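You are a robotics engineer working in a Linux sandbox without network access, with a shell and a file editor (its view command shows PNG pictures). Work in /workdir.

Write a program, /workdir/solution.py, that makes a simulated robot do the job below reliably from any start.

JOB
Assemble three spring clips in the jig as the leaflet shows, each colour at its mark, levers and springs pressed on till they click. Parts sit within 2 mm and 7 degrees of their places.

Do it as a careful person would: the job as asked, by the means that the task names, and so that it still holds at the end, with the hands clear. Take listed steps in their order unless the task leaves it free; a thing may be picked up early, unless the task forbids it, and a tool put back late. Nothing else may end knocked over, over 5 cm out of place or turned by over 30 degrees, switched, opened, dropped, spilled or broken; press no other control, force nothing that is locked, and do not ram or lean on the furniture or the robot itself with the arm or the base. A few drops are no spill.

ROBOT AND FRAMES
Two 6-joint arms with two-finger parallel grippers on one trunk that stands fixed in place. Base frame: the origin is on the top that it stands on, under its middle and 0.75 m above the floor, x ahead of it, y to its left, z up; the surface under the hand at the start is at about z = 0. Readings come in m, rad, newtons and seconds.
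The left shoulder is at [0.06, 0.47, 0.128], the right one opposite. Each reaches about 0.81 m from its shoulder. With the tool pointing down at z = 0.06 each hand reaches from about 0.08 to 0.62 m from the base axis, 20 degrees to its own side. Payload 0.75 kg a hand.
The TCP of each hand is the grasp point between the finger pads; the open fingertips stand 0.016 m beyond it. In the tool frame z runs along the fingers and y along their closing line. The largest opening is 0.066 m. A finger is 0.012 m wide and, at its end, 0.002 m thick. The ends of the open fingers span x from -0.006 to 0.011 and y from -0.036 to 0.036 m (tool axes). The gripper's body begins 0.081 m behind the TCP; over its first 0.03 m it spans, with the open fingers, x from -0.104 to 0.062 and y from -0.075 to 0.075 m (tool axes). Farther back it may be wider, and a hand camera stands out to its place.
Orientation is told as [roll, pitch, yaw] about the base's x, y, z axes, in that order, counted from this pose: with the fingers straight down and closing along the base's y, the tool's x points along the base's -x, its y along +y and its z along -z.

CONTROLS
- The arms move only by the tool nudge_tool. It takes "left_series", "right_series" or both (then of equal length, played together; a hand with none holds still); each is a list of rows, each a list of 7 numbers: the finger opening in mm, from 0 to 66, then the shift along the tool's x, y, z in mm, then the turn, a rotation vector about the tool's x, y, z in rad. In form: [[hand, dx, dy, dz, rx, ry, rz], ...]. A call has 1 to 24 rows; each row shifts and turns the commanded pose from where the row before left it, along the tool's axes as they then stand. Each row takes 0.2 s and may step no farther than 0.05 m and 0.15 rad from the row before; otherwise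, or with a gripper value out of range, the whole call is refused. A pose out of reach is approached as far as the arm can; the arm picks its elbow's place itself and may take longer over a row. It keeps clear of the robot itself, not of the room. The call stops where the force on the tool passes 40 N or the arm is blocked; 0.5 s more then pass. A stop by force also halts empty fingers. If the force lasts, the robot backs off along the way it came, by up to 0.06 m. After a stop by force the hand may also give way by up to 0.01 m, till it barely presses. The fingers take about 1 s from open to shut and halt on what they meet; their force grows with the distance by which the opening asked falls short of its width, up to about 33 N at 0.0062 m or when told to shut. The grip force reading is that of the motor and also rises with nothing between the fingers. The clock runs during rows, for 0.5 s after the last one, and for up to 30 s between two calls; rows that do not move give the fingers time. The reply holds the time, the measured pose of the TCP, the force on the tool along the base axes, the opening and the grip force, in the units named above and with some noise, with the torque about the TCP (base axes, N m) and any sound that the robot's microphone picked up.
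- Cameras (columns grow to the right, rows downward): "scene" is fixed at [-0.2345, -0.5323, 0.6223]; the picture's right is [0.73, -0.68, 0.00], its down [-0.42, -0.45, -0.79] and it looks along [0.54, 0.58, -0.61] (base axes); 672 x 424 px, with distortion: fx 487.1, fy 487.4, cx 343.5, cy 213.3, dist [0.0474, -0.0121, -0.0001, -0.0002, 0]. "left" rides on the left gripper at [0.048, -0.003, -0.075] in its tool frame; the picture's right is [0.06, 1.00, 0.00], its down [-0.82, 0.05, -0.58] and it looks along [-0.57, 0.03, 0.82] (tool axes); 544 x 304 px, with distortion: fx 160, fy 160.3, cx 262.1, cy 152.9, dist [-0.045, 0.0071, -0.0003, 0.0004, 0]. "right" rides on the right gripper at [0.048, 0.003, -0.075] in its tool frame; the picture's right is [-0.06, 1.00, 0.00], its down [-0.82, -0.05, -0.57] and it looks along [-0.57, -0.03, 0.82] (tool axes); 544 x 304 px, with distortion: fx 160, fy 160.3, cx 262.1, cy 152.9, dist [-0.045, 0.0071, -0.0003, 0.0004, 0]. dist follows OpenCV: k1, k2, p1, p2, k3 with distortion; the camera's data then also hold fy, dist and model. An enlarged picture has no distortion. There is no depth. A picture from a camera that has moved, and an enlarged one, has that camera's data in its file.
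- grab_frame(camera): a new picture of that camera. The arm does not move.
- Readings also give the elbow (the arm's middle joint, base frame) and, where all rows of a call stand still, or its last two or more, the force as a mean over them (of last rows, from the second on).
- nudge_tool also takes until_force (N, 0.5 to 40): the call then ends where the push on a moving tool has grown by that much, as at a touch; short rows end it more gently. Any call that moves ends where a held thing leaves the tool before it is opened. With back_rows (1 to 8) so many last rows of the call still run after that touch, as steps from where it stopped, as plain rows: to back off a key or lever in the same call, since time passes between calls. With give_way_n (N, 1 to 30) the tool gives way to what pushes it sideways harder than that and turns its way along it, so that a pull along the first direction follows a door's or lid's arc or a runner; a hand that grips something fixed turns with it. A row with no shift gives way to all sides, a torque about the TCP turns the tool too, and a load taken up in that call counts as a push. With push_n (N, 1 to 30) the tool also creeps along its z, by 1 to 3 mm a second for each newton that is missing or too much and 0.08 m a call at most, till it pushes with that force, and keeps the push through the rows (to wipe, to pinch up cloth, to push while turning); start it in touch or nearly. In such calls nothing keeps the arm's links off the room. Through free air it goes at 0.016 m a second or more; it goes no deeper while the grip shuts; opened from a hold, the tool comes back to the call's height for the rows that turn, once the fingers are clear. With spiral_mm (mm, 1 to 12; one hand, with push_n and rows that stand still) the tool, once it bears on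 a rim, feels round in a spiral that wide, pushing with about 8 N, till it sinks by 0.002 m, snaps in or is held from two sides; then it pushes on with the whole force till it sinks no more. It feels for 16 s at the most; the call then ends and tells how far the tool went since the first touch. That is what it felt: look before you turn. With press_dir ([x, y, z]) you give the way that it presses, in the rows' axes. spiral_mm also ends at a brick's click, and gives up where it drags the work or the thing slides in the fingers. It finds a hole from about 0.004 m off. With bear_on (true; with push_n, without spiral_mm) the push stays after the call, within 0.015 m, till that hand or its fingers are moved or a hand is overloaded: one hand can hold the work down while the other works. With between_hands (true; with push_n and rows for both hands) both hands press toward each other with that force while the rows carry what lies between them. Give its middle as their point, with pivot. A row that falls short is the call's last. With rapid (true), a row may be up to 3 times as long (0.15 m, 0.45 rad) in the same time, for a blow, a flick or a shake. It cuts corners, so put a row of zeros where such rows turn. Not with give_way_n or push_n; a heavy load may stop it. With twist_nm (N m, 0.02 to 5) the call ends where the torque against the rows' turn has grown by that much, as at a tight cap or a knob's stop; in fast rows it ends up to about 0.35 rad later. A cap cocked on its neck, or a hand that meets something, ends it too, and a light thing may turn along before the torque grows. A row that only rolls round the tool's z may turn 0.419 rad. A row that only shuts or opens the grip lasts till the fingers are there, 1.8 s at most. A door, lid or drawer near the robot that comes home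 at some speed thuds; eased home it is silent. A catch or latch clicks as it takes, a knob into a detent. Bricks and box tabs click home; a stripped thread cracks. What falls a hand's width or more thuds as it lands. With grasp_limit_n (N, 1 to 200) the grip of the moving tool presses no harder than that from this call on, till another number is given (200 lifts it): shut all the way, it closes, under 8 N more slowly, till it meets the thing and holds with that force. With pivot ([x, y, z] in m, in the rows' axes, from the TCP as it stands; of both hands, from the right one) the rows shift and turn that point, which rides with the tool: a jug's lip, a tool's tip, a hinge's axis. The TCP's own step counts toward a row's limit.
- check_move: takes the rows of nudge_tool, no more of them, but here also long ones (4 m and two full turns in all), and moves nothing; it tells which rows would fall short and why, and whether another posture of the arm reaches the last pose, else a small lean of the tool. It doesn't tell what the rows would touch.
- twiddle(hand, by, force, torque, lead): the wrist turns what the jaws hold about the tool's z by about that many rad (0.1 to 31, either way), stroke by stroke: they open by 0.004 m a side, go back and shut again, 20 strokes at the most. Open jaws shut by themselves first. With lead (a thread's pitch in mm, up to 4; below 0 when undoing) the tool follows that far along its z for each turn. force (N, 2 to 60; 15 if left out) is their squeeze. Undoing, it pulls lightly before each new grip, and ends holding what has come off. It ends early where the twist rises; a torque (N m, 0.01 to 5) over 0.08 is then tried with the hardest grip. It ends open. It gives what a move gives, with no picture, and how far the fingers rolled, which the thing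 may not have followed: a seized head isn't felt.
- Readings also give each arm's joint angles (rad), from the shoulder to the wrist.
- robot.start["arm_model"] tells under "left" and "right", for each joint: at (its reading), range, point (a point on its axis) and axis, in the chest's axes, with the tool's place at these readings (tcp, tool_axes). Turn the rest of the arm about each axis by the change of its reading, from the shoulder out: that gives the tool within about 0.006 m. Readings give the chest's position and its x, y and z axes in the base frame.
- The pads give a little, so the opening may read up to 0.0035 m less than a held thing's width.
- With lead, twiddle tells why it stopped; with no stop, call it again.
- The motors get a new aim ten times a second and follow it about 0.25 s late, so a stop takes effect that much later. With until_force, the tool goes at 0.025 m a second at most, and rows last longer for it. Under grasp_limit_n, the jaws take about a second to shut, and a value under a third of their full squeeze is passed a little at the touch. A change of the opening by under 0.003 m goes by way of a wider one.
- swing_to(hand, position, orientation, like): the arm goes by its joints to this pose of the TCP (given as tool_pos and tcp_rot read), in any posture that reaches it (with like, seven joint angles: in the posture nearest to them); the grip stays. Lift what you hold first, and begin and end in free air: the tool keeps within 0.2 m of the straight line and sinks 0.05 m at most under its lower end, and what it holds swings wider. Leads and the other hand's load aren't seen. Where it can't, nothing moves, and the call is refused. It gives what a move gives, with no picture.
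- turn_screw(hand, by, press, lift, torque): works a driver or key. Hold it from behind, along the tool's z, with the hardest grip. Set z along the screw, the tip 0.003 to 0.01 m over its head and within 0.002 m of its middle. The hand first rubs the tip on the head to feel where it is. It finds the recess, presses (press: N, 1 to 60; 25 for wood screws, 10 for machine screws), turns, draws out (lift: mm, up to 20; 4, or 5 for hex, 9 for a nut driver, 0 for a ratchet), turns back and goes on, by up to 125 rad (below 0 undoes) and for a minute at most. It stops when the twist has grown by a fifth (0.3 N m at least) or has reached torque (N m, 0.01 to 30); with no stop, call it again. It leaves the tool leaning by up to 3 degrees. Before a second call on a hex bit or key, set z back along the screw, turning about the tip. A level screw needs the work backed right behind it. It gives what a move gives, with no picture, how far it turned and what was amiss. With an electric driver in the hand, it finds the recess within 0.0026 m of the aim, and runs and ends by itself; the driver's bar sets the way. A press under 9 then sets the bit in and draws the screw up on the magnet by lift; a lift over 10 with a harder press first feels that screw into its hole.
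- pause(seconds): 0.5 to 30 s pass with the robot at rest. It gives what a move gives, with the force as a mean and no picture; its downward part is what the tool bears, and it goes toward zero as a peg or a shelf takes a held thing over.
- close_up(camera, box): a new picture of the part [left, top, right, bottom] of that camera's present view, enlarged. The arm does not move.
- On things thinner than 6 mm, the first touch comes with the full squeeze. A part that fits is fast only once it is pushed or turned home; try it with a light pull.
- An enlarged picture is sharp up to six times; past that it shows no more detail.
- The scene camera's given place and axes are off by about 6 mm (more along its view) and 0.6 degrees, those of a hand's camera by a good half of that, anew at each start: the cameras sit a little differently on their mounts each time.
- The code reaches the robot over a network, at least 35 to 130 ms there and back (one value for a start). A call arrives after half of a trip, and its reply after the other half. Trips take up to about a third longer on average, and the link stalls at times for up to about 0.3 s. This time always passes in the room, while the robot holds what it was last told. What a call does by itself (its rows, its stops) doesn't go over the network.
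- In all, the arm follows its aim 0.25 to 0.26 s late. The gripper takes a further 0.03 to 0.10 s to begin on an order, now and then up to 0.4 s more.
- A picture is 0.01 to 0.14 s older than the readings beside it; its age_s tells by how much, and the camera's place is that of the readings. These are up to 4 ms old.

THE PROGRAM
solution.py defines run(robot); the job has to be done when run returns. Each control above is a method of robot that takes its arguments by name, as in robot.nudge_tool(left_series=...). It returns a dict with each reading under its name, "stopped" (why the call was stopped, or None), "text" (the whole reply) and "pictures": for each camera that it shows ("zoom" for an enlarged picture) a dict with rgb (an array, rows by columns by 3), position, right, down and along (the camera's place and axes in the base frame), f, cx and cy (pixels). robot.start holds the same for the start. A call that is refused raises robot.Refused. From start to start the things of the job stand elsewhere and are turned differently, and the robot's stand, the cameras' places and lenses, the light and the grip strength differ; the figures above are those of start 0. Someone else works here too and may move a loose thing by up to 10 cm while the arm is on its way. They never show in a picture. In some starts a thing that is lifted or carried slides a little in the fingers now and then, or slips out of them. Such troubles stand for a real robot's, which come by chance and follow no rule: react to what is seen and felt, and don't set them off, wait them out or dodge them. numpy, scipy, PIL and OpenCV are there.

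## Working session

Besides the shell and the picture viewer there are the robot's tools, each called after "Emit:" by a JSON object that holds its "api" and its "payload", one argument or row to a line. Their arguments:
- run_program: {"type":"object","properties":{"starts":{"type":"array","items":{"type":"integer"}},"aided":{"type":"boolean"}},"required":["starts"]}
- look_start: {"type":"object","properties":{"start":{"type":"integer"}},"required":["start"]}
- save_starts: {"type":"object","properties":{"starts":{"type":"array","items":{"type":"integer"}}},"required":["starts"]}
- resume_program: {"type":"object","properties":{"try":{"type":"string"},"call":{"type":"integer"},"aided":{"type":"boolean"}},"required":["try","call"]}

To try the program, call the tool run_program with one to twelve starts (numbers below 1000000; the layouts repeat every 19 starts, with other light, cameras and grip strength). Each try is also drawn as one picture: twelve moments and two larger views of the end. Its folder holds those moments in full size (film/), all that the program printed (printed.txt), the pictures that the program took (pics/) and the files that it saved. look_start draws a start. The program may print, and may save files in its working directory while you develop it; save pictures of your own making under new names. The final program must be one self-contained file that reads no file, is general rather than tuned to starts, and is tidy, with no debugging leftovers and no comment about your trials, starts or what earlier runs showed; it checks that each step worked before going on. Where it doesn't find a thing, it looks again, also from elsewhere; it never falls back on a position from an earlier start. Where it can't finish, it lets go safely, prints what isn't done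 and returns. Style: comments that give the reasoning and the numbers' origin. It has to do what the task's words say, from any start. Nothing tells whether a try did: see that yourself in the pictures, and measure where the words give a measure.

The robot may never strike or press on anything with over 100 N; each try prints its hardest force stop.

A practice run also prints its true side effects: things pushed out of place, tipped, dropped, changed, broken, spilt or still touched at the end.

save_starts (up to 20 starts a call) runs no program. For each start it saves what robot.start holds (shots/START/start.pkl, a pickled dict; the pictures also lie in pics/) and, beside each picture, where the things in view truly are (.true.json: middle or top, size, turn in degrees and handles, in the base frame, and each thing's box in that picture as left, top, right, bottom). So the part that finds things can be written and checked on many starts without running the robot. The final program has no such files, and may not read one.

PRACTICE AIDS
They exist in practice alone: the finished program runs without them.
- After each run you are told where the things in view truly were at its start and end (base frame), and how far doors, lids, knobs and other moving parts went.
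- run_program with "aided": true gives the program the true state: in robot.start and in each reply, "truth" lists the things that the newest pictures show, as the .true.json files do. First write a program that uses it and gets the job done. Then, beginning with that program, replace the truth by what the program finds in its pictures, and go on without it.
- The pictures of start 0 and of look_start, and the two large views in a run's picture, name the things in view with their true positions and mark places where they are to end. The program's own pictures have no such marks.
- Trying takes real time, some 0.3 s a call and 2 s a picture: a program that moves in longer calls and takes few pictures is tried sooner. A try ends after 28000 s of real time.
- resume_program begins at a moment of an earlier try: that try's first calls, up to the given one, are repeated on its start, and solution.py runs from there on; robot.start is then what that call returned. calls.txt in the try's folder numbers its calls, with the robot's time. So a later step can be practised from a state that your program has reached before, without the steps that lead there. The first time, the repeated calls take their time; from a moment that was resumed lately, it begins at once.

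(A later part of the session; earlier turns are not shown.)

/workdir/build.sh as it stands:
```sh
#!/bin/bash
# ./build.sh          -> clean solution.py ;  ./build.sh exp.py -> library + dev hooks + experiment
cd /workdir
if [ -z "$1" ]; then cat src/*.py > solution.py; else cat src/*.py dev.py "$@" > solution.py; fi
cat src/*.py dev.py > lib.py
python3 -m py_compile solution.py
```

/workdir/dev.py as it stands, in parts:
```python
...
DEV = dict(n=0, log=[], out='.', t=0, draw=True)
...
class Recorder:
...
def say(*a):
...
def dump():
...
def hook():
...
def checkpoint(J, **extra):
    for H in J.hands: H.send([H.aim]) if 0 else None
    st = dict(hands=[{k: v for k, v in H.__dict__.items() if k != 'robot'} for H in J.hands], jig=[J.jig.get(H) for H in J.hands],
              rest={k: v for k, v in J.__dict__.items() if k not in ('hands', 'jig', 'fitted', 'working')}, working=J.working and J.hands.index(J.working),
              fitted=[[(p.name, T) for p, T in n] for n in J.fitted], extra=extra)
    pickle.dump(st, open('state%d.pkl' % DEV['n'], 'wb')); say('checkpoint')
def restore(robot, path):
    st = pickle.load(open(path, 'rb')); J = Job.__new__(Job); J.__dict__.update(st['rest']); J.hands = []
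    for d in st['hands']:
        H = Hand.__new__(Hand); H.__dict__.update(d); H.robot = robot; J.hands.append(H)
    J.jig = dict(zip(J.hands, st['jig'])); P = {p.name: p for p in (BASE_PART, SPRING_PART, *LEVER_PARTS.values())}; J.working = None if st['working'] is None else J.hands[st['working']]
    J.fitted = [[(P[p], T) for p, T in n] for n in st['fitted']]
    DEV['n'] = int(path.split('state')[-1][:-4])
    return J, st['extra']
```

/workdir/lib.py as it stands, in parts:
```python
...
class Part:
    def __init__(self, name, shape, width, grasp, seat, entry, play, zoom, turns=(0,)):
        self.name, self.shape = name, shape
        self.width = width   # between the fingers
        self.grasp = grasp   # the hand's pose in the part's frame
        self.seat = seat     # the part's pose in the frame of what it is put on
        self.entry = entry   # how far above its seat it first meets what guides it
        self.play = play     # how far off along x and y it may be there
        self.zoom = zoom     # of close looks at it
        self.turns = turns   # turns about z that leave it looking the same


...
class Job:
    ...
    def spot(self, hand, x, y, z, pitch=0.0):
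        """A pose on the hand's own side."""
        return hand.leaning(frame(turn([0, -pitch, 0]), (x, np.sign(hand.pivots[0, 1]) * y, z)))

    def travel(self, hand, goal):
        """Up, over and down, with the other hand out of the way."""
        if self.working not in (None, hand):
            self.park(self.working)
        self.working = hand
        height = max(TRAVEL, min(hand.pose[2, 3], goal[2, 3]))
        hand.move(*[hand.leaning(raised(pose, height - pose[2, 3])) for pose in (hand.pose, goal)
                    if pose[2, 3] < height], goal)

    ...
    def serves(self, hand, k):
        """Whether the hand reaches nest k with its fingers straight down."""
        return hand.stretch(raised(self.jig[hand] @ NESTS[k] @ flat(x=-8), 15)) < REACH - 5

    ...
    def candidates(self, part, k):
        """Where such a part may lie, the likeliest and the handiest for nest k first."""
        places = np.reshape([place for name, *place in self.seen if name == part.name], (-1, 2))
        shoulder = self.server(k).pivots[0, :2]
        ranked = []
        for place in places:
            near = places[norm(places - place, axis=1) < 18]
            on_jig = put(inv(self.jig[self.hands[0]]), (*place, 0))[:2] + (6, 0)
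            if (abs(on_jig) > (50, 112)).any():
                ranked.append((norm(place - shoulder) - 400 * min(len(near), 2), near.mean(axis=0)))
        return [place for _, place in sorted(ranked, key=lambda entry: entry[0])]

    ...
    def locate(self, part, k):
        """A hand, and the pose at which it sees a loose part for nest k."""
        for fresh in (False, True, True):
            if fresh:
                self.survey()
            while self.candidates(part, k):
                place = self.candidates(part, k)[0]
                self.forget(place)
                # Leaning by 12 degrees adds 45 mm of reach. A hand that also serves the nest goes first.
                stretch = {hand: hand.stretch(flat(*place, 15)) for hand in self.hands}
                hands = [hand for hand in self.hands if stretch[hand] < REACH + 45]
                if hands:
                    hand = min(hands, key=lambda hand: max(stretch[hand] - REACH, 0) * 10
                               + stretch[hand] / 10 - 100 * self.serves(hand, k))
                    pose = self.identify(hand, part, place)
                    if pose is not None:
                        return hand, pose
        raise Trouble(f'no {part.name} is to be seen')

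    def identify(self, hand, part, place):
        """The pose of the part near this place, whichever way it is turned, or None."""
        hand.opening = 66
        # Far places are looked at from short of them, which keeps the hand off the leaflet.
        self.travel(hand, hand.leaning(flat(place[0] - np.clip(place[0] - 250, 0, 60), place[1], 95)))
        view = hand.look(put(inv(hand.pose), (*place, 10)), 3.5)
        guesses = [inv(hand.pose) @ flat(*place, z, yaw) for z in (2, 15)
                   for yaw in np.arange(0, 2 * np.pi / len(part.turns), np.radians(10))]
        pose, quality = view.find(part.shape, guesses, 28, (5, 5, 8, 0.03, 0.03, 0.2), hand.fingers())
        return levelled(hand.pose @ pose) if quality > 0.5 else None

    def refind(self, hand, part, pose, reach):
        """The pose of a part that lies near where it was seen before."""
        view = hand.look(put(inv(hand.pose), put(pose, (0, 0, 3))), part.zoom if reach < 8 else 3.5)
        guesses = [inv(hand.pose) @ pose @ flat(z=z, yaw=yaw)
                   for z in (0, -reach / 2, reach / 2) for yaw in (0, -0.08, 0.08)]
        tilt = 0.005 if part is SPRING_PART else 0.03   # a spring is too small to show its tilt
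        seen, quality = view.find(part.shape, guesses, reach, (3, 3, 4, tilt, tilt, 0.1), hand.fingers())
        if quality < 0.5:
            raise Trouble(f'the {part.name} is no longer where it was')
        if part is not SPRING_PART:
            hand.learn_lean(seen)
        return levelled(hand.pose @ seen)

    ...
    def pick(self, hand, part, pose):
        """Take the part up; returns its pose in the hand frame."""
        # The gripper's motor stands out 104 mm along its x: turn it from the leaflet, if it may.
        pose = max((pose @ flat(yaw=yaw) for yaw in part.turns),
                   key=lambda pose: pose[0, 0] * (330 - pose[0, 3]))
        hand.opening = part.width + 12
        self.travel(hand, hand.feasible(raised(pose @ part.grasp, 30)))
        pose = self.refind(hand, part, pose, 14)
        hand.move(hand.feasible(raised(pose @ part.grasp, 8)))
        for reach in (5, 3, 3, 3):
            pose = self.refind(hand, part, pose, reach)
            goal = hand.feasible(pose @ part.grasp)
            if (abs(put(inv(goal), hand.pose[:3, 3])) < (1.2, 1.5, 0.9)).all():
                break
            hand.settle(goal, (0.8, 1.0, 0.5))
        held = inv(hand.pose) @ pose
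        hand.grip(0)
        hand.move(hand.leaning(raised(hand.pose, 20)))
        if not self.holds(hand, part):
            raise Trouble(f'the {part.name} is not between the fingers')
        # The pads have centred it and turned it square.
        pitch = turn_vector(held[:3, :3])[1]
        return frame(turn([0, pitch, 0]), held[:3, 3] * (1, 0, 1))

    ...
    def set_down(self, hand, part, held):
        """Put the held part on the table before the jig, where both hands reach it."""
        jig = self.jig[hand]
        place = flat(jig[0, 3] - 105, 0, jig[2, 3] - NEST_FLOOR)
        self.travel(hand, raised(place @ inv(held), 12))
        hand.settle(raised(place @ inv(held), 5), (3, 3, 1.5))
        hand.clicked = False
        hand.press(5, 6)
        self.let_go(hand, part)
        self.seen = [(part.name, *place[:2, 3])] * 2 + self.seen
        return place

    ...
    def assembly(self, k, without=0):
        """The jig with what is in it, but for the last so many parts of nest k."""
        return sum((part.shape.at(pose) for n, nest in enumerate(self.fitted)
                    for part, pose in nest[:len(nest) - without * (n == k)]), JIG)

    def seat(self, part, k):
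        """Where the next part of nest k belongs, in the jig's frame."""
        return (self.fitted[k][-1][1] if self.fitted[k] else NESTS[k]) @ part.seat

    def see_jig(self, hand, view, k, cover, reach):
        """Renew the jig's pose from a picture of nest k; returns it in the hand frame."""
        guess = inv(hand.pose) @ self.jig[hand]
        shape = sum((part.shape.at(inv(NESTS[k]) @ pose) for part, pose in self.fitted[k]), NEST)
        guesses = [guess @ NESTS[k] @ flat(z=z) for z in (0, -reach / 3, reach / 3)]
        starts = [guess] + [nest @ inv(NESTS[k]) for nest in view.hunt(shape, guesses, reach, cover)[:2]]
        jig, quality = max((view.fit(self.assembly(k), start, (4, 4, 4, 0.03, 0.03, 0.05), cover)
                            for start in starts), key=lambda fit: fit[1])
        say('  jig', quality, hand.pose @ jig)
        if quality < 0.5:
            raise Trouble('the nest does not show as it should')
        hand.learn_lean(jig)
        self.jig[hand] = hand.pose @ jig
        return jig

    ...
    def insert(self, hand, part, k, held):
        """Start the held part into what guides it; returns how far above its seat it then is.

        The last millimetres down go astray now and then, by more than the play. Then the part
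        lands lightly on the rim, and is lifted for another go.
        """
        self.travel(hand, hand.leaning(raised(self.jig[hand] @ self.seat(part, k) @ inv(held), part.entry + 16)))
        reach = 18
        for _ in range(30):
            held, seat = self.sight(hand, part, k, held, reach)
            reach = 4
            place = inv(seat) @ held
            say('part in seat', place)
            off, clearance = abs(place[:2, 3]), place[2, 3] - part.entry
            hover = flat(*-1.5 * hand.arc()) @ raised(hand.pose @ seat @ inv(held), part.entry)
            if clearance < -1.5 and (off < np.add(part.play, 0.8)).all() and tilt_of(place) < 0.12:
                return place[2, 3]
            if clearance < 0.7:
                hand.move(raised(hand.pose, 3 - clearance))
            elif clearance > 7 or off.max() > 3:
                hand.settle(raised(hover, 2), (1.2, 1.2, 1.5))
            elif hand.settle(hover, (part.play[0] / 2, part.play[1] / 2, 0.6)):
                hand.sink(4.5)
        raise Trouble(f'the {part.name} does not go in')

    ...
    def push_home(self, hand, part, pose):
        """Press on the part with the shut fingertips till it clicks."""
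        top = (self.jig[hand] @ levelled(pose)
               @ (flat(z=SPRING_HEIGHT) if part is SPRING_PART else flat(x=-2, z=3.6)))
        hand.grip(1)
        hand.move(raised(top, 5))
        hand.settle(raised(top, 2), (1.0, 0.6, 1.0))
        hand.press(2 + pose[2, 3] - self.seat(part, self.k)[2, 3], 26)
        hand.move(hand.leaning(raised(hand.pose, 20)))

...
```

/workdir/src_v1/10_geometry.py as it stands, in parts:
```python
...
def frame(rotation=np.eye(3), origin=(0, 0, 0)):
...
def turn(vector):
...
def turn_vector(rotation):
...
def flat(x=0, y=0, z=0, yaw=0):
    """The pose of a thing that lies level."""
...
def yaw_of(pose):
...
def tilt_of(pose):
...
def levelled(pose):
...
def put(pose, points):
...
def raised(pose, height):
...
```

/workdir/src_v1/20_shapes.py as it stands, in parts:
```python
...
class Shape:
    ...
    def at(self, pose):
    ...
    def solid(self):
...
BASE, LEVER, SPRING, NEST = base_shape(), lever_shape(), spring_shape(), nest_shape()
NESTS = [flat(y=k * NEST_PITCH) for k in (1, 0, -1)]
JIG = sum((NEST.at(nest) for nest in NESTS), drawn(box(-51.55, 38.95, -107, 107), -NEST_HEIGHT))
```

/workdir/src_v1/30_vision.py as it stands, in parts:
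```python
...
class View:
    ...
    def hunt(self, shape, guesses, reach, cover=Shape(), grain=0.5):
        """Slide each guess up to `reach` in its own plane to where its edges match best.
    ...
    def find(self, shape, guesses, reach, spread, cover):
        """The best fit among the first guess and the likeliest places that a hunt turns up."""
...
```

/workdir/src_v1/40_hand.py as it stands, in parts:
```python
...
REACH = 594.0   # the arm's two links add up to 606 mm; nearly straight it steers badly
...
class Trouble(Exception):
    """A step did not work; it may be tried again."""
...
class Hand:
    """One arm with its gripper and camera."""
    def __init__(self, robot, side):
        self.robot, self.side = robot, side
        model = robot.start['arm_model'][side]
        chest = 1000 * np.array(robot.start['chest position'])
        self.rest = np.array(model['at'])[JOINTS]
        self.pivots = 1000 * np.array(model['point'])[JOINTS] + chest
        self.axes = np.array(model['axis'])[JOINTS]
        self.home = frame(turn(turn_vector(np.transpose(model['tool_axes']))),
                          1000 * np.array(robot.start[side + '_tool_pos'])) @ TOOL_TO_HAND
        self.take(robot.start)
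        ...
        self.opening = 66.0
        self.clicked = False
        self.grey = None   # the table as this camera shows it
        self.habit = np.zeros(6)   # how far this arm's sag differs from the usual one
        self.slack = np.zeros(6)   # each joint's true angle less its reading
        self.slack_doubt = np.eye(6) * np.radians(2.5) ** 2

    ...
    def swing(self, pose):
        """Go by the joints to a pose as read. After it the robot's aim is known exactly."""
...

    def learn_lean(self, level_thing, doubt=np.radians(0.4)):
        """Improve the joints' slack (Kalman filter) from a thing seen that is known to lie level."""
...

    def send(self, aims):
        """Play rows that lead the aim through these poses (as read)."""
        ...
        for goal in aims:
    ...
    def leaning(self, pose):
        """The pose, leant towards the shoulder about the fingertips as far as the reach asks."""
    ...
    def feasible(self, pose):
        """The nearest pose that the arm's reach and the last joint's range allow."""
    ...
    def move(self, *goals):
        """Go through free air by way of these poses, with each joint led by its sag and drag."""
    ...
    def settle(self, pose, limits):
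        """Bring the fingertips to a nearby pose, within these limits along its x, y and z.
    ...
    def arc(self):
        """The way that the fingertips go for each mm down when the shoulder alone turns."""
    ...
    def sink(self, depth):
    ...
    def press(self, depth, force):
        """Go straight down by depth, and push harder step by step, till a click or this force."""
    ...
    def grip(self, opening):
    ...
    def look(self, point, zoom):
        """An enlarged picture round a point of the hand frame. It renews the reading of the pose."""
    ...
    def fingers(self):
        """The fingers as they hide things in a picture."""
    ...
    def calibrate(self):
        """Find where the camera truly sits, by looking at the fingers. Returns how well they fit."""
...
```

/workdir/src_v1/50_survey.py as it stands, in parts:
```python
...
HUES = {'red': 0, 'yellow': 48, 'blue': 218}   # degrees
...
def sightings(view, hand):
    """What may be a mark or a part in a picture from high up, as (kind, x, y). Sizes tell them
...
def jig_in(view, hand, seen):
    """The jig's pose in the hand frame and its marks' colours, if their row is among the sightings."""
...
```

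```bash
cd /workdir && python3 - <<'EOF'
s=open('src/40_hand.py').read()
a=s.index('    def learn_lean('); b=s.index('    def send(')
s=s[:a]+'''    def learn_slack(self, effect, error, doubt):
        """One step of a Kalman filter: the slack's effect on the lean was found wrong by error."""
        self.slack_doubt += np.eye(6) * np.radians(0.3) ** 2   # it changes with the posture
        gain = self.slack_doubt @ effect.T @ inv(effect @ self.slack_doubt @ effect.T
                                                 + np.eye(len(error)) * doubt ** 2)
        self.slack = self.slack + gain @ error
        self.slack_doubt -= gain @ effect @ self.slack_doubt

    def learn_tilt(self, level_thing):
        """Learn from a thing in view that is known to lie level."""
        up = (self.pose @ level_thing)[:3, 2]
        self.learn_slack(self.jacobian[3:5], np.cross(up, [0, 0, 1])[:2], np.radians(0.4))

    def learn_jig(self, jig):
        """Renew the jig's pose. As it is fixed, a seeming shift of it across the way that the
        hand has come shows that the hand's heading is wrong."""
        self.learn_tilt(jig)
        if self.seen_from is not None:
            way = self.read[:3, 3] - self.seen_from
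            length = norm(way[:2])
            if length > 40:
                error = np.cross(way, (self.pose @ jig - self.jig)[:3, 3])[2] / length ** 2
                # Positions are good to about 1 mm, and to 2 % of the way and of the height.
                doubt = (1 + 0.02 * (norm(way) + abs(way[2]) + abs(jig[2, 3]))) / length
                self.learn_slack(self.jacobian[5:], np.array([error]), doubt)
        self.jig, self.seen_from = self.pose @ jig, self.read[:3, 3]

'''+s[b:]
s=s.replace("        self.clicked = False\n","""        self.clicked = False
        self.held = None   # the pose of what it holds, in the hand frame
        self.jig = None    # where the jig is by this arm's readings; those of the other err otherwise
        self.seen_from = None
""")
open('src/40_hand.py','w').write(s)
EOF
cat > src/60_job.py <<'EOF'
# ------------------------------------------------------------------------------------------ job

class Part:
    def __init__(self, name, shape, width, grasp, seat, entry, play, zoom, turns=(0,)):
        self.name, self.shape = name, shape
        self.width = width   # between the fingers
        self.grasp = grasp   # the hand's pose in the part's frame
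        self.seat = seat     # the part's pose in the frame of what it is put on
        self.entry = entry   # how far above its seat it first meets what guides it
        self.play = np.array(play)   # how far off along x and y it may be there
        self.zoom = zoom     # of close looks at it
        self.turns = turns   # turns about z that leave it looking the same


# The base is held at its posts, over the nest's waist; the lever at its notches, where it is
# pressed; the spring by its shoulders, and off its middle, so that the fingers miss the posts.
BASE_PART = Part('base', BASE, 22.4, flat(x=-5.5, z=0.6), flat(), 4.7, (2.0, 2.0), 3.5)
LEVER_PARTS = {colour: Part(colour + ' lever', LEVER, 27.8, flat(x=-2, z=0.4), flat(x=-4.35, z=5.4),
                            5.9, (1.1, 0.45), 4) for colour in HUES}
SPRING_PART = Part('spring', SPRING, 12.6, flat(x=-1.5, z=5), flat(x=-8.42, z=-4.9), 8.5, (0.8, 0.8), 5,
                   turns=(0, np.pi))
SPRING_HEIGHT = 11.1
NEST_FLOOR = 20.0   # above the table
TRAVEL = 58.0   # height of the fingertips on the way: the tallest thing on the table has 38 mm


class Job:
    def __init__(self, robot):
        self.hands = [Hand(robot, side) for side in ('left', 'right')]
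        self.working = None   # the hand that is not parked
        self.seen = []        # what may be loose parts, as (name, x, y)
        self.surveys = 0
        self.colours = None   # of the marks, nest by nest
        self.fitted = [[], [], []]   # for each nest its parts, with their poses in the jig's frame

    # Getting about

    def spot(self, hand, x, y, z, pitch=0.0):
        """A pose on the hand's own side."""
        return hand.leaning(frame(turn([0, -pitch, 0]), (x, np.sign(hand.pivots[0, 1]) * y, z)))

    def travel(self, hand, goal):
        """Up, over and down, with the other hand out of the way."""
        if self.working not in (None, hand):
            self.park(self.working)
        self.working = hand
        height = max(TRAVEL, min(hand.pose[2, 3], goal[2, 3]))
        hand.move(*[hand.leaning(raised(pose, height - pose[2, 3])) for pose in (hand.pose, goal)
                    if pose[2, 3] < height], goal)

    def park(self, hand):
        self.travel(hand, self.spot(hand, 220, 280, 225))
        self.working = None

    def serves(self, hand, k):
        """Whether the hand reaches nest k with its fingers straight down."""
        return hand.stretch(raised(hand.jig @ NESTS[k] @ flat(x=-8), 15)) < REACH - 5

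    def server(self, k):
        return min(self.hands, key=lambda hand: hand.stretch(hand.jig @ NESTS[k]))

    # Finding things

    def glance(self, hand, pose):
        """Note what shows in a wide picture from this pose high up."""
        hand.opening = 66
        self.travel(hand, pose)
        view = hand.look((-48, 0, -300), 2)
        seen = sightings(view, hand)
        found = jig_in(view, hand, seen)
        if found and not any(self.fitted):
            hand.learn_jig(found[0])
            self.colours = found[1]
        self.seen += seen

    def survey(self):
        """Look over the table with both hands, each time from other places."""
        self.seen = []
        dx, dy = [(0, 0), (-25, -50), (-10, 70)][self.surveys % 3]
        self.surveys += 1
        for hand in sorted(self.hands, key=lambda hand: hand is not self.working):
            for x, y, pitch in ((170, 120, 0), (290, 150, 0), (370, 170, 0.3)):
                self.glance(hand, self.spot(hand, x + dx, y + dy, 230, pitch))

    def candidates(self, part, k):
        """Where such a part may lie, the likeliest and the handiest for nest k first."""
        places = np.reshape([place for name, *place in self.seen if name == part.name], (-1, 2))
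        hand = self.server(k)
        ranked = []
        for place in places:
            near = places[norm(places - place, axis=1) < 18]
            if (abs(put(inv(hand.jig), (*place, 0))[:2] + (6, 0)) > (50, 112)).any():   # off the jig
                ranked.append((norm(place - hand.pivots[0, :2]) - 400 * min(len(near), 2), near.mean(axis=0)))
        return [place for _, place in sorted(ranked, key=lambda entry: entry[0])]

    def forget(self, place):
        self.seen = [entry for entry in self.seen if norm(entry[1:] - place) > 20]

    def locate(self, part, k):
        """A hand, and the pose at which it sees a loose part for nest k."""
        for fresh in (False, True, True):
            if fresh:
                self.survey()
            while self.candidates(part, k):
                place = self.candidates(part, k)[0]
                self.forget(place)
                # Leaning by 12 degrees adds 45 mm of reach. A hand that also serves the nest goes first.
                stretch = {hand: hand.stretch(flat(*place, 15)) for hand in self.hands}
                hands = [hand for hand in self.hands if stretch[hand] < REACH + 45]
                if hands:
                    hand = min(hands, key=lambda hand: max(stretch[hand] - REACH, 0) * 10
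                               + stretch[hand] / 10 - 100 * self.serves(hand, k))
                    pose = self.identify(hand, part, place)
                    if pose is not None:
                        return hand, pose
        raise Trouble(f'no {part.name} is to be seen')

    def identify(self, hand, part, place, heights=(2, 15)):
        """The pose of the part near this place, whichever way it is turned, or None."""
        hand.opening = 66
        # Far places are looked at from short of them, which keeps the hand off the leaflet.
        self.travel(hand, hand.leaning(flat(place[0] - np.clip(place[0] - 250, 0, 60), place[1], 95)))
        view = hand.look(put(inv(hand.pose), (*place, 10)), 3.5)
        guesses = [inv(hand.pose) @ flat(*place, z, yaw) for z in heights
                   for yaw in np.arange(0, 2 * np.pi / len(part.turns), np.radians(10))]
        pose, quality = view.find(part.shape, guesses, 28, (5, 5, 8, 0.03, 0.03, 0.2), hand.fingers())
        return levelled(hand.pose @ pose) if quality > 0.5 else None

    def refind(self, hand, part, pose, reach):
        """The pose of a part that lies near where it was seen before."""
        view = hand.look(put(inv(hand.pose), put(pose, (0, 0, 3))), part.zoom if reach < 8 else 3.5)
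        guesses = [inv(hand.pose) @ pose @ flat(z=z, yaw=yaw)
                   for z in (0, -reach / 2, reach / 2) for yaw in (0, -0.08, 0.08)]
        tilt = 0.005 if part is SPRING_PART else 0.03   # a spring is too small to show its tilt
        seen, quality = view.find(part.shape, guesses, reach, (3, 3, 4, tilt, tilt, 0.1), hand.fingers())
        if quality < 0.45:
            raise Trouble(f'the {part.name} is no longer where it was')
        if part is not SPRING_PART and pose[2, 3] < 20:   # above that it may rest askew on the jig
            hand.learn_tilt(seen)
        return levelled(hand.pose @ seen)

    # Handling

    def pick(self, hand, part, pose):
        # The gripper's motor stands out 104 mm along its x: turn it from the leaflet, if it may.
        pose = max((pose @ flat(yaw=yaw) for yaw in part.turns),
                   key=lambda pose: pose[0, 0] * (330 - pose[0, 3]))
        hand.opening = part.width + 12
        self.travel(hand, hand.feasible(raised(pose @ part.grasp, 30)))
        pose = self.refind(hand, part, pose, 14)
        hand.move(hand.feasible(raised(pose @ part.grasp, 8)))
        for reach in (5, 3, 3, 3):
            pose = self.refind(hand, part, pose, reach)
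            goal = hand.feasible(pose @ part.grasp)
            if (abs(put(inv(goal), hand.pose[:3, 3])) < (1.2, 1.5, 0.9)).all():
                break
            hand.settle(goal, (0.8, 1.0, 0.5))
        # The pads will centre it and turn it square.
        held = inv(hand.pose) @ pose
        hand.held = frame(turn(turn_vector(held[:3, :3]) * (0, 1, 0)), held[:3, 3] * (1, 0, 1))
        hand.grip(0)
        self.check_hold(hand, part)
        hand.move(hand.leaning(raised(hand.pose, 20)))
        self.check_hold(hand, part)

    def check_hold(self, hand, part):
        if abs(hand.gap - part.width + 1) > 3:   # the pads give by about 1 mm
            raise Trouble(f'the {part.name} is not between the fingers')

    def let_go(self, hand, part):
        hand.grip(part.width + 6)
        hand.held = None
        hand.move(hand.leaning(raised(hand.pose, 22)))

    def set_down(self, hand, part):
        """Put the held part on the table before the jig, where both hands reach it."""
        place = flat(hand.jig[0, 3] - 105, 0, hand.jig[2, 3] - NEST_FLOOR)
        self.travel(hand, raised(place @ inv(hand.held), 12))
        hand.settle(raised(place @ inv(hand.held), 5), (3, 3, 1.5))
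        self.check_hold(hand, part)
        hand.clicked = False
        hand.press(5, 6)
        self.let_go(hand, part)
        return place[:2, 3]

    # Joining

    def assembly(self, k, without=0):
        """The jig with what is in it, but for the last so many parts of nest k."""
        return sum((part.shape.at(pose) for n, nest in enumerate(self.fitted)
                    for part, pose in nest[:len(nest) - without * (n == k)]), JIG)

    def seat(self, part, k):
        """Where the next part of nest k belongs, in the jig's frame."""
        return (self.fitted[k][-1][1] if self.fitted[k] else NESTS[k]) @ part.seat

    def see_jig(self, hand, view, k, cover, reach):
        """Renew the jig's pose from a picture of nest k; returns it in the hand frame."""
        shape, spread = self.assembly(k), (4, 4, 4, 0.03, 0.03, 0.05)
        guess = inv(hand.pose) @ hand.jig
        jig, quality = view.fit(shape, guess, spread, cover)
        if reach > 8 or quality < 0.6:
            guesses = [guess @ NESTS[k] @ flat(z=z, yaw=yaw) @ inv(NESTS[k])
                       for z in (0, -5, 5) for yaw in (0, -0.04, 0.04)]
            fits = [view.fit(shape, start, spread, cover, radii=(9, 7, 5, 4, 3, 2, 2))
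                    for start in view.hunt(shape, guesses, reach, cover, grain=0.7)[:3]]
            jig, quality = view.fit(shape, max(fits + [(jig, quality)], key=lambda fit: fit[1])[0], spread, cover)
        say('  jig', quality, hand.pose @ jig)
        if quality < 0.45:
            raise Trouble('the nest does not show as it should')
        hand.learn_jig(jig)
        return jig

    def sight(self, hand, part, k, reach):
        """One picture of the held part and its seat; returns the seat's pose in the hand frame."""
        self.check_hold(hand, part)
        view = hand.look(put(hand.held, (-3, 0, -3)), part.zoom if reach < 8 else 2.6)
        # It may have slid or tipped between the pads, but not across them.
        guesses = [hand.held @ frame(turn([0, pitch, 0]), (0, 0, z))
                   for pitch in (0, -0.1, 0.1) for z in (0, -2, 2)]
        pitch = 0.02 if part is SPRING_PART else 0.1
        held, quality = view.find(part.shape, guesses, 6, (2, 1, 2, 0.02, pitch, 0.1), hand.fingers())
        if quality < 0.4:
            raise Trouble(f'the {part.name} does not show in the fingers as it should')
        hand.held = held
        cover = hand.fingers() + part.shape.at(held).solid()
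        jig = self.see_jig(hand, view, k, cover, reach)
        if self.fitted[k]:   # what it goes on has some play in the nest
            below, pose = self.fitted[k][-1]
            seen, quality = view.fit(below.shape, jig @ pose, (0.3, 0.3, 0.01, 1e-4, 1e-4, 0.01),
                                     cover + self.assembly(k, 1).at(jig).solid(), radii=(3, 3, 2, 2))
            if quality > 0.6:
                return seen @ part.seat
        return jig @ self.seat(part, k)

    def insert(self, hand, part, k):
        """Start the held part into what guides it; returns how far above its seat it then is.

        The last millimetres down go astray now and then, by more than the play. Then the part
        lands lightly on the rim, and is lifted for another go.
        """
        self.travel(hand, hand.leaning(raised(hand.jig @ self.seat(part, k) @ inv(hand.held), part.entry + 18)))
        reach = 20
        for _ in range(30):
            seat = self.sight(hand, part, k, reach)
            reach = 6
            place = inv(seat) @ hand.held
            say('part in seat', place)
            off, clearance = abs(place[:2, 3]), place[2, 3] - part.entry
            hover = flat(*-1.5 * hand.arc()) @ raised(hand.pose @ seat @ inv(hand.held), part.entry)
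            if clearance < -1.5 and (off < part.play + 0.8).all() and tilt_of(place) < 0.12:
                return place[2, 3]
            if clearance < 0.7:
                hand.move(raised(hand.pose, 3 - clearance))
            elif clearance > 7 or off.max() > 3:
                hand.settle(raised(hover, 2), (1.2, 1.2, 1.5))
            elif hand.settle(hover, (*part.play / 2, 0.6)):
                hand.sink(4.5)
        raise Trouble(f'the {part.name} does not go in')

    def inspect(self, hand, part, k):
        """The pose, from its seat, of the part that has just been put into nest k."""
        hand.grip(50)
        seat = self.seat(part, k)
        view = hand.look(put(inv(hand.pose) @ hand.jig @ seat, (0, 0, 3)), min(part.zoom, 4))
        jig = inv(hand.pose) @ hand.jig
        jig = self.see_jig(hand, view, k, hand.fingers() + part.shape.at(jig @ seat).solid(), 6)
        guesses = [jig @ seat @ flat(z=z) for z in np.arange(0, part.entry + 1, 1.5)]
        pose, quality = view.find(part.shape, guesses, 3, (1, 1, 3, 0.1, 0.1, 0.05),
                                  hand.fingers() + self.assembly(k).at(jig).solid())
        say(part.name, 'in seat', inv(jig @ seat) @ pose, 'in nest', inv(jig @ NESTS[k]) @ pose)
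        if quality < 0.4:
            raise Trouble(f'the {part.name} does not show in its nest')
        return inv(jig @ seat) @ pose

    def push_home(self, hand, part, k, place):
        """Press on the part with the shut fingertips till it clicks."""
        top = (hand.jig @ self.seat(part, k) @ levelled(place)
               @ (flat(z=SPRING_HEIGHT) if part is SPRING_PART else flat(x=-2, z=3.6)))
        hand.grip(1)
        hand.move(raised(top, 6))
        hand.settle(raised(top, 2.5), (1.0, 0.7, 1.0))
        hand.press(2.5 + place[2, 3], 26)
        hand.move(hand.leaning(raised(hand.pose, 20)))

    def join(self, hand, part, k):
        """Put the held part in and press it home; returns its pose from its seat."""
        hand.clicked = False
        height = self.insert(hand, part, k)
        # A spring cannot go all the way in the fingers, which would meet the lever.
        if part is not SPRING_PART:
            hand.press(height, 4 if part is BASE_PART else 20)
        self.let_go(hand, part)
        place = self.inspect(hand, part, k)
        for _ in range(3):
            if part is not BASE_PART and not hand.clicked:
                self.push_home(hand, part, k, place)
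                place = self.inspect(hand, part, k)
        return place

    def attempt(self, part, k):
        hand, pose = self.locate(part, k)
        say('located', part.name, hand.side, pose)
        self.pick(hand, part, pose)
        say('held', hand.held, hand.gap)
        if not self.serves(hand, k):
            self.seen += [(part.name, *self.set_down(hand, part))] * 2
            hand, pose = self.locate(part, k)
            self.pick(hand, part, pose)
        place = self.join(hand, part, k)
        say('RESULT', part.name, k, hand.clicked, place)
        self.fitted[k].append((part, self.seat(part, k) @ flat(*place[:2, 3], 0, yaw_of(place))))

    def recover(self, part):
        """Free the working hand after a trouble, and look round where it was."""
        hand = self.working
        place = hand.pose[:2, 3]
        hand.move(hand.leaning(raised(hand.pose, 15)))
        if hand.held is not None and hand.gap > 5:
            self.seen += [(part.name, *self.set_down(hand, part))] * 2
        else:
            hand.held = None
            self.seen = [entry for entry in self.seen if norm(entry[1:] - place) > 120]
            for side in (-30, 30):
                self.glance(hand, hand.leaning(flat(min(place[0] + 40, 390), place[1] + side, 210)))

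    def fit(self, part, k):
        for _ in range(6):
            try:
                return self.attempt(part, k)
            except Trouble as trouble:
                say('TROUBLE', trouble)
                checkpoint(self)
                self.recover(part)
        raise Trouble('gave up')

    def prepare(self):
        for hand in self.hands:
            hand.swing(raised(hand.read, 5))
        for hand in self.hands:
            self.park(hand)
            say('cal', hand.calibrate())
        self.survey()
        for hand, other in (self.hands, self.hands[::-1]):
            if hand.jig is None:
                hand.jig = other.jig

    def work(self):
        for stage in range(3):
            for k in (0, 2, 1):
                if len(self.fitted[k]) == stage:
                    self.fit([BASE_PART, LEVER_PARTS[self.colours[k]], SPRING_PART][stage], k)
                    checkpoint(self)
        self.park(self.working)


EOF
python3 - <<'EOF'
d=open('/workdir/dev.py').read()
d=d.replace(" jig=[J.jig.get(H) for H in J.hands],","").replace("J.jig = dict(zip(J.hands, st['jig'])); ","").replace("; say('checkpoint')","")
open('/workdir/dev.py','w').write(d)
EOF
cat > exp.py <<'EOF'
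def run(robot):
    robot=Recorder(robot); hook()
    try:
        J=Job(robot); J.prepare(); say(J.colours,*[H.jig for H in J.hands]); checkpoint(J); J.work()
    except Exception as e:
        import traceback; traceback.print_exc(file=DEV['file']); say('FAILED',e); print('FAILED',e)
    finally: dump()
EOF
./build.sh exp.py; df -h /workdir | tail -1; du -sh runs/022_start5
```

```text
/dev/vda        252G  2.3G   79G   3% /
107M	runs/022_start5
```

Emit:
{"api": "run_program", "payload": {
  "starts": [18,1,13,0,2,3,4,6]
}}

```text
start 18: the program ran to its end; ended at 645 s after 422 calls; force stops 0; side effects: none; picture: runs/023_start18/film.png
truly, at the start (base frame, m): large clip base middle [0.321, 0.198, 0.021], turned 10.0 degrees; large clip base middle [0.327, 0.15, 0.021], turned -175.0 degrees; large clip base middle [0.339, 0.103, 0.021], turned 6.0 degrees; red clip lever middle [0.187, -0.271, 0.017], turned -14.0 degrees; large clip spring middle [0.185, 0.315, 0.006], turned 73.0 degrees; yellow clip lever middle [0.165, -0.316, 0.017], turned -8.0 degrees; large clip spring middle [0.386, -0.049, 0.006], turned 135.0 degrees; blue clip lever middle [0.187, -0.222, 0.017], turned 171.0 degrees; large clip spring middle [0.367, -0.099, 0.006], turned -98.0 degrees; ribbed parts board middle [0.329, 0.15, 0.008], turned -82.0 degrees; leaflet middle [0.53, -0.071, 0.133], turned -93.0 degrees; thick black washer middle [0.41, 0.463, 0.016], turned -90.0 degrees; brass thumb nut middle [0.245, 0.45, 0.009], turned 90.0 degrees; ribbed parts board middle [0.179, -0.27, 0.008], turned -101.0 degrees; brass thumb nut middle [0.18, 0.45, 0.009], turned 90.0 degrees; copper sprue bush middle [0.41, 0.515, 0.019], turned -90.0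 degrees
truly, at the end (base frame, m): large clip base middle [0.232, -0.001, 0.026], turned 0.0 degrees; large clip base middle [0.231, -0.062, 0.026], turned 0.0 degrees; large clip base middle [0.231, 0.063, 0.026], turned 0.0 degrees; red clip lever middle [0.227, 0.062, 0.027], turned 0.0 degrees; large clip spring middle [0.218, 0.063, 0.026], turned 3.0 degrees; yellow clip lever middle [0.227, -0.001, 0.027], turned 0.0 degrees; large clip spring middle [0.219, 0.0, 0.026], turned -4.0 degrees; blue clip lever middle [0.227, -0.063, 0.027], turned 0.0 degrees; large clip spring middle [0.219, -0.062, 0.026], turned 0.0 degrees; ribbed parts board middle [0.179, -0.27, 0.008], turned -101.0 degrees; ribbed parts board middle [0.329, 0.15, 0.008], turned -82.0 degrees; brass thumb nut middle [0.18, 0.45, 0.009], turned 90.0 degrees; brass thumb nut middle [0.245, 0.45, 0.009], turned 90.0 degrees; black core insert middle [0.18, 0.525, 0.008], turned -87.0 degrees; brass core insert middle [0.25, 0.525, 0.008], turned -80.0 degrees; thick black washer middle [0.41, 0.463, 0.016], turned -90.0 degrees

start 1: the program ran to its end; ended at 872 s after 538 calls; force stops 0; side effects: none; picture: runs/023_start1/film.png
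truly, at the start (base frame, m): large clip base middle [0.201, 0.248, 0.021], turned 16.0 degrees; large clip base middle [0.212, 0.202, 0.021], turned -169.0 degrees; large clip base middle [0.23, 0.156, 0.021], turned 12.0 degrees; red clip lever middle [0.272, -0.264, 0.017], turned 32.0 degrees; large clip spring middle [0.355, 0.044, 0.006], turned 27.0 degrees; yellow clip lever middle [0.288, -0.311, 0.017], turned 38.0 degrees; large clip spring middle [0.401, -0.092, 0.006], turned -46.0 degrees; blue clip lever middle [0.236, -0.231, 0.017], turned -143.0 degrees; large clip spring middle [0.385, -0.288, 0.006], turned 24.0 degrees; ribbed parts board middle [0.214, 0.202, 0.008], turned -76.0 degrees; ribbed parts board middle [0.265, -0.269, 0.008], turned -55.0 degrees; leaflet middle [0.593, 0.027, 0.133], turned -90.0 degrees; brass thumb nut middle [0.295, 0.4, 0.009], turned 90.0 degrees; brass thumb nut middle [0.23, 0.4, 0.009], turned 90.0 degrees; thick black washer middle [0.46, 0.413, 0.016], turned -90.0 degrees; brass core insert middle [0.3, 0.475, 0.008], turned -80.0 degrees
truly, at the end (base frame, m): large clip base middle [0.282, 0.013, 0.026], turned 0.0 degrees; large clip base middle [0.282, -0.05, 0.026], turned 0.0 degrees; large clip base middle [0.281, -0.113, 0.026], turned 0.0 degrees; red clip lever middle [0.277, 0.013, 0.027], turned 0.0 degrees; large clip spring middle [0.269, 0.012, 0.026], turned -180.0 degrees; yellow clip lever middle [0.277, -0.05, 0.027], turned 0.0 degrees; large clip spring middle [0.269, -0.05, 0.026], turned -179.0 degrees; blue clip lever middle [0.277, -0.113, 0.027], turned 0.0 degrees; large clip spring middle [0.268, -0.112, 0.026], turned 180.0 degrees; ribbed parts board middle [0.265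, -0.269, 0.008], turned -55.0 degrees; ribbed parts board middle [0.214, 0.202, 0.008], turned -76.0 degrees; brass thumb nut middle [0.23, 0.4, 0.009], turned 90.0 degrees; brass thumb nut middle [0.295, 0.4, 0.009], turned 90.0 degrees; black core insert middle [0.23, 0.475, 0.008], turned -87.0 degrees; brass core insert middle [0.3, 0.475, 0.008], turned -80.0 degrees; brass core insert middle [0.23, 0.535, 0.008], turned -85.0 degrees

start 13: the program ran to its end; ended at 733 s after 465 calls; force stops 0; side effects: none; picture: runs/023_start13/film.png
truly, at the start (base frame, m): large clip base middle [0.368, 0.296, 0.021], turned -13.0 degrees; large clip base middle [0.354, 0.251, 0.021], turned 162.0 degrees; large clip base middle [0.347, 0.202, 0.021], turned -17.0 degrees; red clip lever middle [0.309, -0.198, 0.017], turned 23.0 degrees; large clip spring middle [0.373, 0.007, 0.006], turned -98.0 degrees; yellow clip lever middle [0.318, -0.247, 0.017], turned 29.0 degrees; large clip spring middle [0.435, 0.003, 0.006], turned 33.0 degrees; blue clip lever middle [0.279, -0.159, 0.017], turned -152.0 degrees; large clip spring middle [0.394, -0.245, 0.006], turned 178.0 degrees; ribbed parts board middle [0.302, -0.202, 0.008], turned -64.0 degrees; ribbed parts board middle [0.357, 0.25, 0.008], turned -105.0 degrees; leaflet middle [0.602, 0.062, 0.133], turned -87.0 degrees; brass thumb nut middle [0.295, 0.5, 0.009], turned 90.0 degrees; brass thumb nut middle [0.23, 0.5, 0.009], turned 90.0 degrees
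truly, at the end (base frame, m): large clip base middle [0.281, 0.05, 0.026], turned 0.0 degrees; large clip base middle [0.282, 0.112, 0.026], turned 0.0 degrees; large clip base middle [0.281, -0.012, 0.026], turned 0.0 degrees; red clip lever middle [0.277, 0.112, 0.027], turned 0.0 degrees; large clip spring middle [0.269, 0.112, 0.026], turned 0.0 degrees; yellow clip lever middle [0.277, 0.05, 0.027], turned 0.0 degrees; large clip spring middle [0.268, -0.012, 0.026], turned 179.0 degrees; blue clip lever middle [0.277, -0.012, 0.027], turned 0.0 degrees; large clip spring middle [0.269, 0.05, 0.026], turned 0.0 degrees; ribbed parts board middle [0.302, -0.202, 0.008], turned -64.0 degrees; ribbed parts board middle [0.357, 0.25, 0.008], turned -105.0 degrees; brass thumb nut middle [0.23, 0.5, 0.009], turned 90.0 degrees; brass thumb nut middle [0.295, 0.5, 0.009], turned 90.0 degrees; black core insert middle [0.23, 0.575, 0.008], turned -87.0 degrees; brass core insert middle [0.3, 0.575, 0.008], turned -80.0 degrees; thick black washer middle [0.46, 0.513, 0.016], turned -90.0 degrees

start 0: the program ran to its end; ended at 256 s after 169 calls; force stops 0; side effects: lot lever0 is still touched; lot lever0 does not stay where it was left; picture: runs/023_start0/film.png
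truly, at the start (base frame, m): large clip base middle [0.254, 0.279, 0.021], turned -29.0 degrees; large clip base middle [0.228, 0.238, 0.021], turned 146.0 degrees; large clip base middle [0.208, 0.193, 0.021], turned -33.0 degrees; red clip lever middle [0.144, -0.248, 0.017], turned -9.0 degrees; large clip spring middle [0.357, 0.114, 0.006], turned -57.0 degrees; yellow clip lever middle [0.126, -0.295, 0.017], turned -3.0 degrees; large clip spring middle [0.386, -0.213, 0.006], turned -97.0 degrees; blue clip lever middle [0.139, -0.199, 0.017], turned 176.0 degrees; large clip spring middle [0.208, -0.186, 0.006], turned -153.0 degrees; leaflet middle [0.537, -0.09, 0.133], turned -89.0 degrees; ribbed parts board middle [0.23, 0.237, 0.008], turned -121.0 degrees; thick black washer middle [0.41, 0.463, 0.016], turned -90.0 degrees; ribbed parts board middle [0.136, -0.247, 0.008], turned -96.0 degrees; brass thumb nut middle [0.245, 0.45, 0.009], turned 90.0 degrees; brass thumb nut middle [0.18, 0.45, 0.009], turned 90.0 degrees; copper sprue bush middle [0.41, 0.515, 0.019], turned -90.0 degrees
truly, at the end (base frame, m): large clip base middle [0.231, 0.0, 0.026], turned 0.0 degrees; large clip base middle [0.231, -0.062, 0.026], turned 0.0 degrees; large clip base middle [0.231, 0.062, 0.026], turned 0.0 degrees; red clip lever middle [0.128, -0.001, 0.007], turned 9.0 degrees; large clip spring middle [0.357, 0.114, 0.006], turned -57.0 degrees; yellow clip lever middle [0.126, -0.295, 0.017], turned -3.0 degrees; large clip spring middle [0.386, -0.213, 0.006], turned -97.0 degrees; blue clip lever middle [0.139, -0.199, 0.017], turned 176.0 degrees; large clip spring middle [0.208, -0.186, 0.006], turned -153.0 degrees; ribbed parts board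 middle [0.23, 0.237, 0.008], turned -121.0 degrees; ribbed parts board middle [0.136, -0.247, 0.008], turned -96.0 degrees; brass thumb nut middle [0.245, 0.45, 0.009], turned 90.0 degrees; brass thumb nut middle [0.18, 0.45, 0.009], turned 90.0 degrees; black core insert middle [0.18, 0.525, 0.008], turned -87.0 degrees; brass core insert middle [0.25, 0.525, 0.008], turned -80.0 degrees; thick black washer middle [0.41, 0.463, 0.016], turned -90.0 degrees
FAILED the red lever is not between the fingers

start 2: the program ran to its end; ended at 996 s after 615 calls; force stops 0; side effects: none; picture: runs/023_start2/film.png
truly, at the start (base frame, m): large clip base middle [0.235, 0.231, 0.021], turned -30.0 degrees; large clip base middle [0.209, 0.191, 0.021], turned 145.0 degrees; large clip base middle [0.187, 0.147, 0.021], turned -34.0 degrees; red clip lever middle [0.352, -0.301, 0.017], turned 12.0 degrees; large clip spring middle [0.403, 0.189, 0.006], turned -98.0 degrees; yellow clip lever middle [0.352, -0.351, 0.017], turned 18.0 degrees; large clip spring middle [0.437, -0.091, 0.006], turned -18.0 degrees; blue clip lever middle [0.33, -0.257, 0.017], turned -163.0 degrees; leaflet middle [0.58, -0.036, 0.133], turned -90.0 degrees; ribbed parts board middle [0.344, -0.303, 0.008], turned -75.0 degrees; ribbed parts board middle [0.21, 0.19, 0.008], turned -122.0 degrees; brass thumb nut middle [0.295, 0.4, 0.009], turned 90.0 degrees; brass thumb nut middle [0.23, 0.4, 0.009], turned 90.0 degrees; thick black washer middle [0.46, 0.413, 0.016], turned -90.0 degrees; brass core insert middle [0.3, 0.475, 0.008], turned -80.0 degrees; black core insert middle [0.23, 0.475, 0.008], turned -87.0 degrees
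truly, at the end (base frame, m): large clip base middle [0.281, 0.012, 0.026], turned 0.0 degrees; large clip base middle [0.282, -0.112, 0.026], turned 0.0 degrees; large clip base middle [0.282, -0.05, 0.026], turned 0.0 degrees; red clip lever middle [0.277, 0.012, 0.027], turned 0.0 degrees; large clip spring middle [0.268, 0.012, 0.026], turned 0.0 degrees; yellow clip lever middle [0.277, -0.05, 0.027], turned 0.0 degrees; large clip spring middle [0.269, -0.112, 0.026], turned 179.0 degrees; blue clip lever middle [0.278, -0.112, 0.027], turned 0.0 degrees; large clip spring middle [0.269, -0.05, 0.026], turned 1.0 degrees; ribbed parts board middle [0.21, 0.19, 0.008], turned -122.0 degrees; brass thumb nut middle [0.23, 0.4, 0.009], turned 90.0 degrees; ribbed parts board middle [0.344, -0.303, 0.008], turned -75.0 degrees; brass thumb nut middle [0.295, 0.4, 0.009], turned 90.0 degrees; black core insert middle [0.23, 0.475, 0.008], turned -87.0 degrees; brass core insert middle [0.3, 0.475, 0.008], turned -80.0 degrees; brass core insert middle [0.23, 0.535, 0.008], turned -85.0 degrees

start 3: the program ran to its end; ended at 550 s after 375 calls; force stops 0; side effects: none; picture: runs/023_start3/film.png
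truly, at the start (base frame, m): large clip base middle [0.323, 0.318, 0.021], turned -6.0 degrees; large clip base middle [0.315, 0.271, 0.021], turned 169.0 degrees; large clip base middle [0.314, 0.222, 0.021], turned -10.0 degrees; red clip lever middle [0.216, -0.231, 0.017], turned 11.0 degrees; large clip spring middle [0.435, 0.25, 0.006], turned 122.0 degrees; yellow clip lever middle [0.215, -0.281, 0.017], turned 17.0 degrees; large clip spring middle [0.409, -0.093, 0.006], turned -81.0 degrees; blue clip lever middle [0.194, -0.187, 0.017], turned -164.0 degrees; large clip spring middle [0.356, -0.024, 0.006], turned -167.0 degrees; thick black washer middle [0.46, 0.463, 0.016], turned -90.0 degrees; copper sprue bush middle [0.46, 0.515, 0.019], turned -90.0 degrees; wooden bush holder middle [0.46, 0.515, 0.009], turned -90.0 degrees; brass thumb nut middle [0.295, 0.45, 0.009], turned 90.0 degrees; thick black washer middle [0.46, 0.567, 0.016], turned -90.0 degrees; steel locating ring middle [0.38, 0.55, 0.005], turned -90.0 degrees; ribbed parts board middle [0.317, 0.27, 0.008], turned -98.0 degrees
truly, at the end (base frame, m): large clip base middle [0.281, 0.0, 0.026], turned 0.0 degrees; large clip base middle [0.282, -0.062, 0.026], turned 0.0 degrees; large clip base middle [0.281, 0.063, 0.026], turned 0.0 degrees; red clip lever middle [0.277, 0.063, 0.027], turned 0.0 degrees; large clip spring middle [0.269, 0.062, 0.026], turned -4.0 degrees; yellow clip lever middle [0.277, 0.0, 0.027], turned 1.0 degrees; large clip spring middle [0.269, -0.062, 0.026], turned -179.0 degrees; blue clip lever middle [0.277, -0.062, 0.027], turned 0.0 degrees; large clip spring middle [0.268, 0.0, 0.026], turned 1.0 degrees; ribbed parts board middle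 [0.208, -0.233, 0.008], turned -76.0 degrees; ribbed parts board middle [0.317, 0.27, 0.008], turned -98.0 degrees; brass thumb nut middle [0.295, 0.45, 0.009], turned 90.0 degrees; black core insert middle [0.23, 0.525, 0.008], turned -87.0 degrees; brass core insert middle [0.3, 0.525, 0.008], turned -80.0 degrees; thick black washer middle [0.46, 0.463, 0.016], turned -90.0 degrees; brass core insert middle [0.23, 0.585, 0.008], turned -85.0 degrees

start 4: the program ran to its end; ended at 393 s after 262 calls; force stops 0; side effects: lot lever1 is still touched; lot lever1 does not stay where it was left; picture: runs/023_start4/film.png
truly, at the start (base frame, m): large clip base middle [0.233, 0.215, 0.021], turned -33.0 degrees; large clip base middle [0.205, 0.176, 0.021], turned 142.0 degrees; large clip base middle [0.182, 0.133, 0.021], turned -37.0 degrees; red clip lever middle [0.287, -0.309, 0.017], turned -10.0 degrees; large clip spring middle [0.389, 0.036, 0.006], turned -113.0 degrees; yellow clip lever middle [0.268, -0.355, 0.017], turned -4.0 degrees; large clip spring middle [0.389, -0.262, 0.006], turned -2.0 degrees; blue clip lever middle [0.283, -0.26, 0.017], turned 175.0 degrees; large clip spring middle [0.327, -0.193, 0.006], turned 177.0 degrees; ribbed parts board middle [0.207, 0.174, 0.008], turned -125.0 degrees; ribbed parts board middle [0.279, -0.308, 0.008], turned -97.0 degrees; leaflet middle [0.588, -0.133, 0.133], turned -97.0 degrees; brass thumb nut middle [0.295, 0.4, 0.009], turned 90.0 degrees; brass thumb nut middle [0.23, 0.4, 0.009], turned 90.0 degrees; thick black washer middle [0.46, 0.413, 0.016], turned -90.0 degrees; brass core insert middle [0.3, 0.475, 0.008], turned -80.0 degrees
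truly, at the end (base frame, m): large clip base middle [0.281, 0.012, 0.026], turned 0.0 degrees; large clip base middle [0.282, -0.112, 0.026], turned 0.0 degrees; large clip base middle [0.281, -0.05, 0.026], turned 0.0 degrees; red clip lever middle [0.277, 0.012, 0.027], turned 0.0 degrees; large clip spring middle [0.389, 0.036, 0.006], turned -113.0 degrees; yellow clip lever middle [0.177, 0.001, 0.008], turned 5.0 degrees; large clip spring middle [0.389, -0.262, 0.006], turned -2.0 degrees; blue clip lever middle [0.277, -0.112, 0.027], turned 0.0 degrees; large clip spring middle [0.327, -0.193, 0.006], turned 177.0 degrees; ribbed parts board middle [0.207, 0.174, 0.008], turned -125.0 degrees; brass thumb nut middle [0.23, 0.4, 0.009], turned 90.0 degrees; brass thumb nut middle [0.295, 0.4, 0.009], turned 90.0 degrees; black core insert middle [0.23, 0.475, 0.008], turned -87.0 degrees; brass core insert middle [0.3, 0.475, 0.008], turned -80.0 degrees; ribbed parts board middle [0.279, -0.308, 0.008], turned -97.0 degrees; brass core insert middle [0.23, 0.535, 0.008], turned -85.0 degrees
FAILED the yellow lever is not between the fingers

start 6: the program ran to its end; ended at 971 s after 643 calls; force stops 0; side effects: none; picture: runs/023_start6/film.png
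truly, at the start (base frame, m): large clip base middle [0.333, 0.224, 0.021], turned 6.0 degrees; large clip base middle [0.336, 0.176, 0.021], turned -179.0 degrees; large clip base middle [0.346, 0.128, 0.021], turned 2.0 degrees; red clip lever middle [0.241, -0.276, 0.017], turned -33.0 degrees; large clip spring middle [0.353, -0.047, 0.006], turned 6.0 degrees; yellow clip lever middle [0.206, -0.311, 0.017], turned -27.0 degrees; large clip spring middle [0.356, -0.095, 0.006], turned -36.0 degrees; blue clip lever middle [0.256, -0.23, 0.017], turned 152.0 degrees; large clip spring middle [0.49, -0.243, 0.006], turned 24.0 degrees; ribbed parts board middle [0.338, 0.176, 0.008], turned -86.0 degrees; leaflet middle [0.539, 0.02, 0.133], turned -93.0 degrees; ribbed parts board middle [0.234, -0.272, 0.008], turned -120.0 degrees; brass thumb nut middle [0.295, 0.4, 0.009], turned 90.0 degrees; brass thumb nut middle [0.23, 0.4, 0.009], turned 90.0 degrees; thick black washer middle [0.46, 0.413, 0.016], turned -90.0 degrees; brass core insert middle [0.3, 0.475, 0.008], turned -80.0 degrees
truly, at the end (base frame, m): large clip base middle [0.282, -0.049, 0.026], turned 0.0 degrees; large clip base middle [0.281, -0.112, 0.026], turned 0.0 degrees; large clip base middle [0.281, 0.012, 0.026], turned 0.0 degrees; red clip lever middle [0.277, 0.012, 0.027], turned 0.0 degrees; large clip spring middle [0.268, 0.012, 0.026], turned -177.0 degrees; yellow clip lever middle [0.277, -0.049, 0.027], turned 0.0 degrees; large clip spring middle [0.268, -0.112, 0.026], turned -176.0 degrees; blue clip lever middle [0.277, -0.112, 0.027], turned 0.0 degrees; large clip spring middle [0.269, -0.05, 0.027], turned -178.0 degrees; brass thumb nut middle [0.295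, 0.4, 0.009], turned 90.0 degrees; brass core insert middle [0.3, 0.475, 0.008], turned -80.0 degrees; brass thumb nut middle [0.23, 0.4, 0.009], turned 90.0 degrees; black core insert middle [0.23, 0.475, 0.008], turned -87.0 degrees; ribbed parts board middle [0.234, -0.272, 0.008], turned -120.0 degrees; black core insert middle [0.3, 0.535, 0.008], turned -98.0 degrees; brass core insert middle [0.23, 0.535, 0.008], turned -85.0 degrees
FAILED gave up
```

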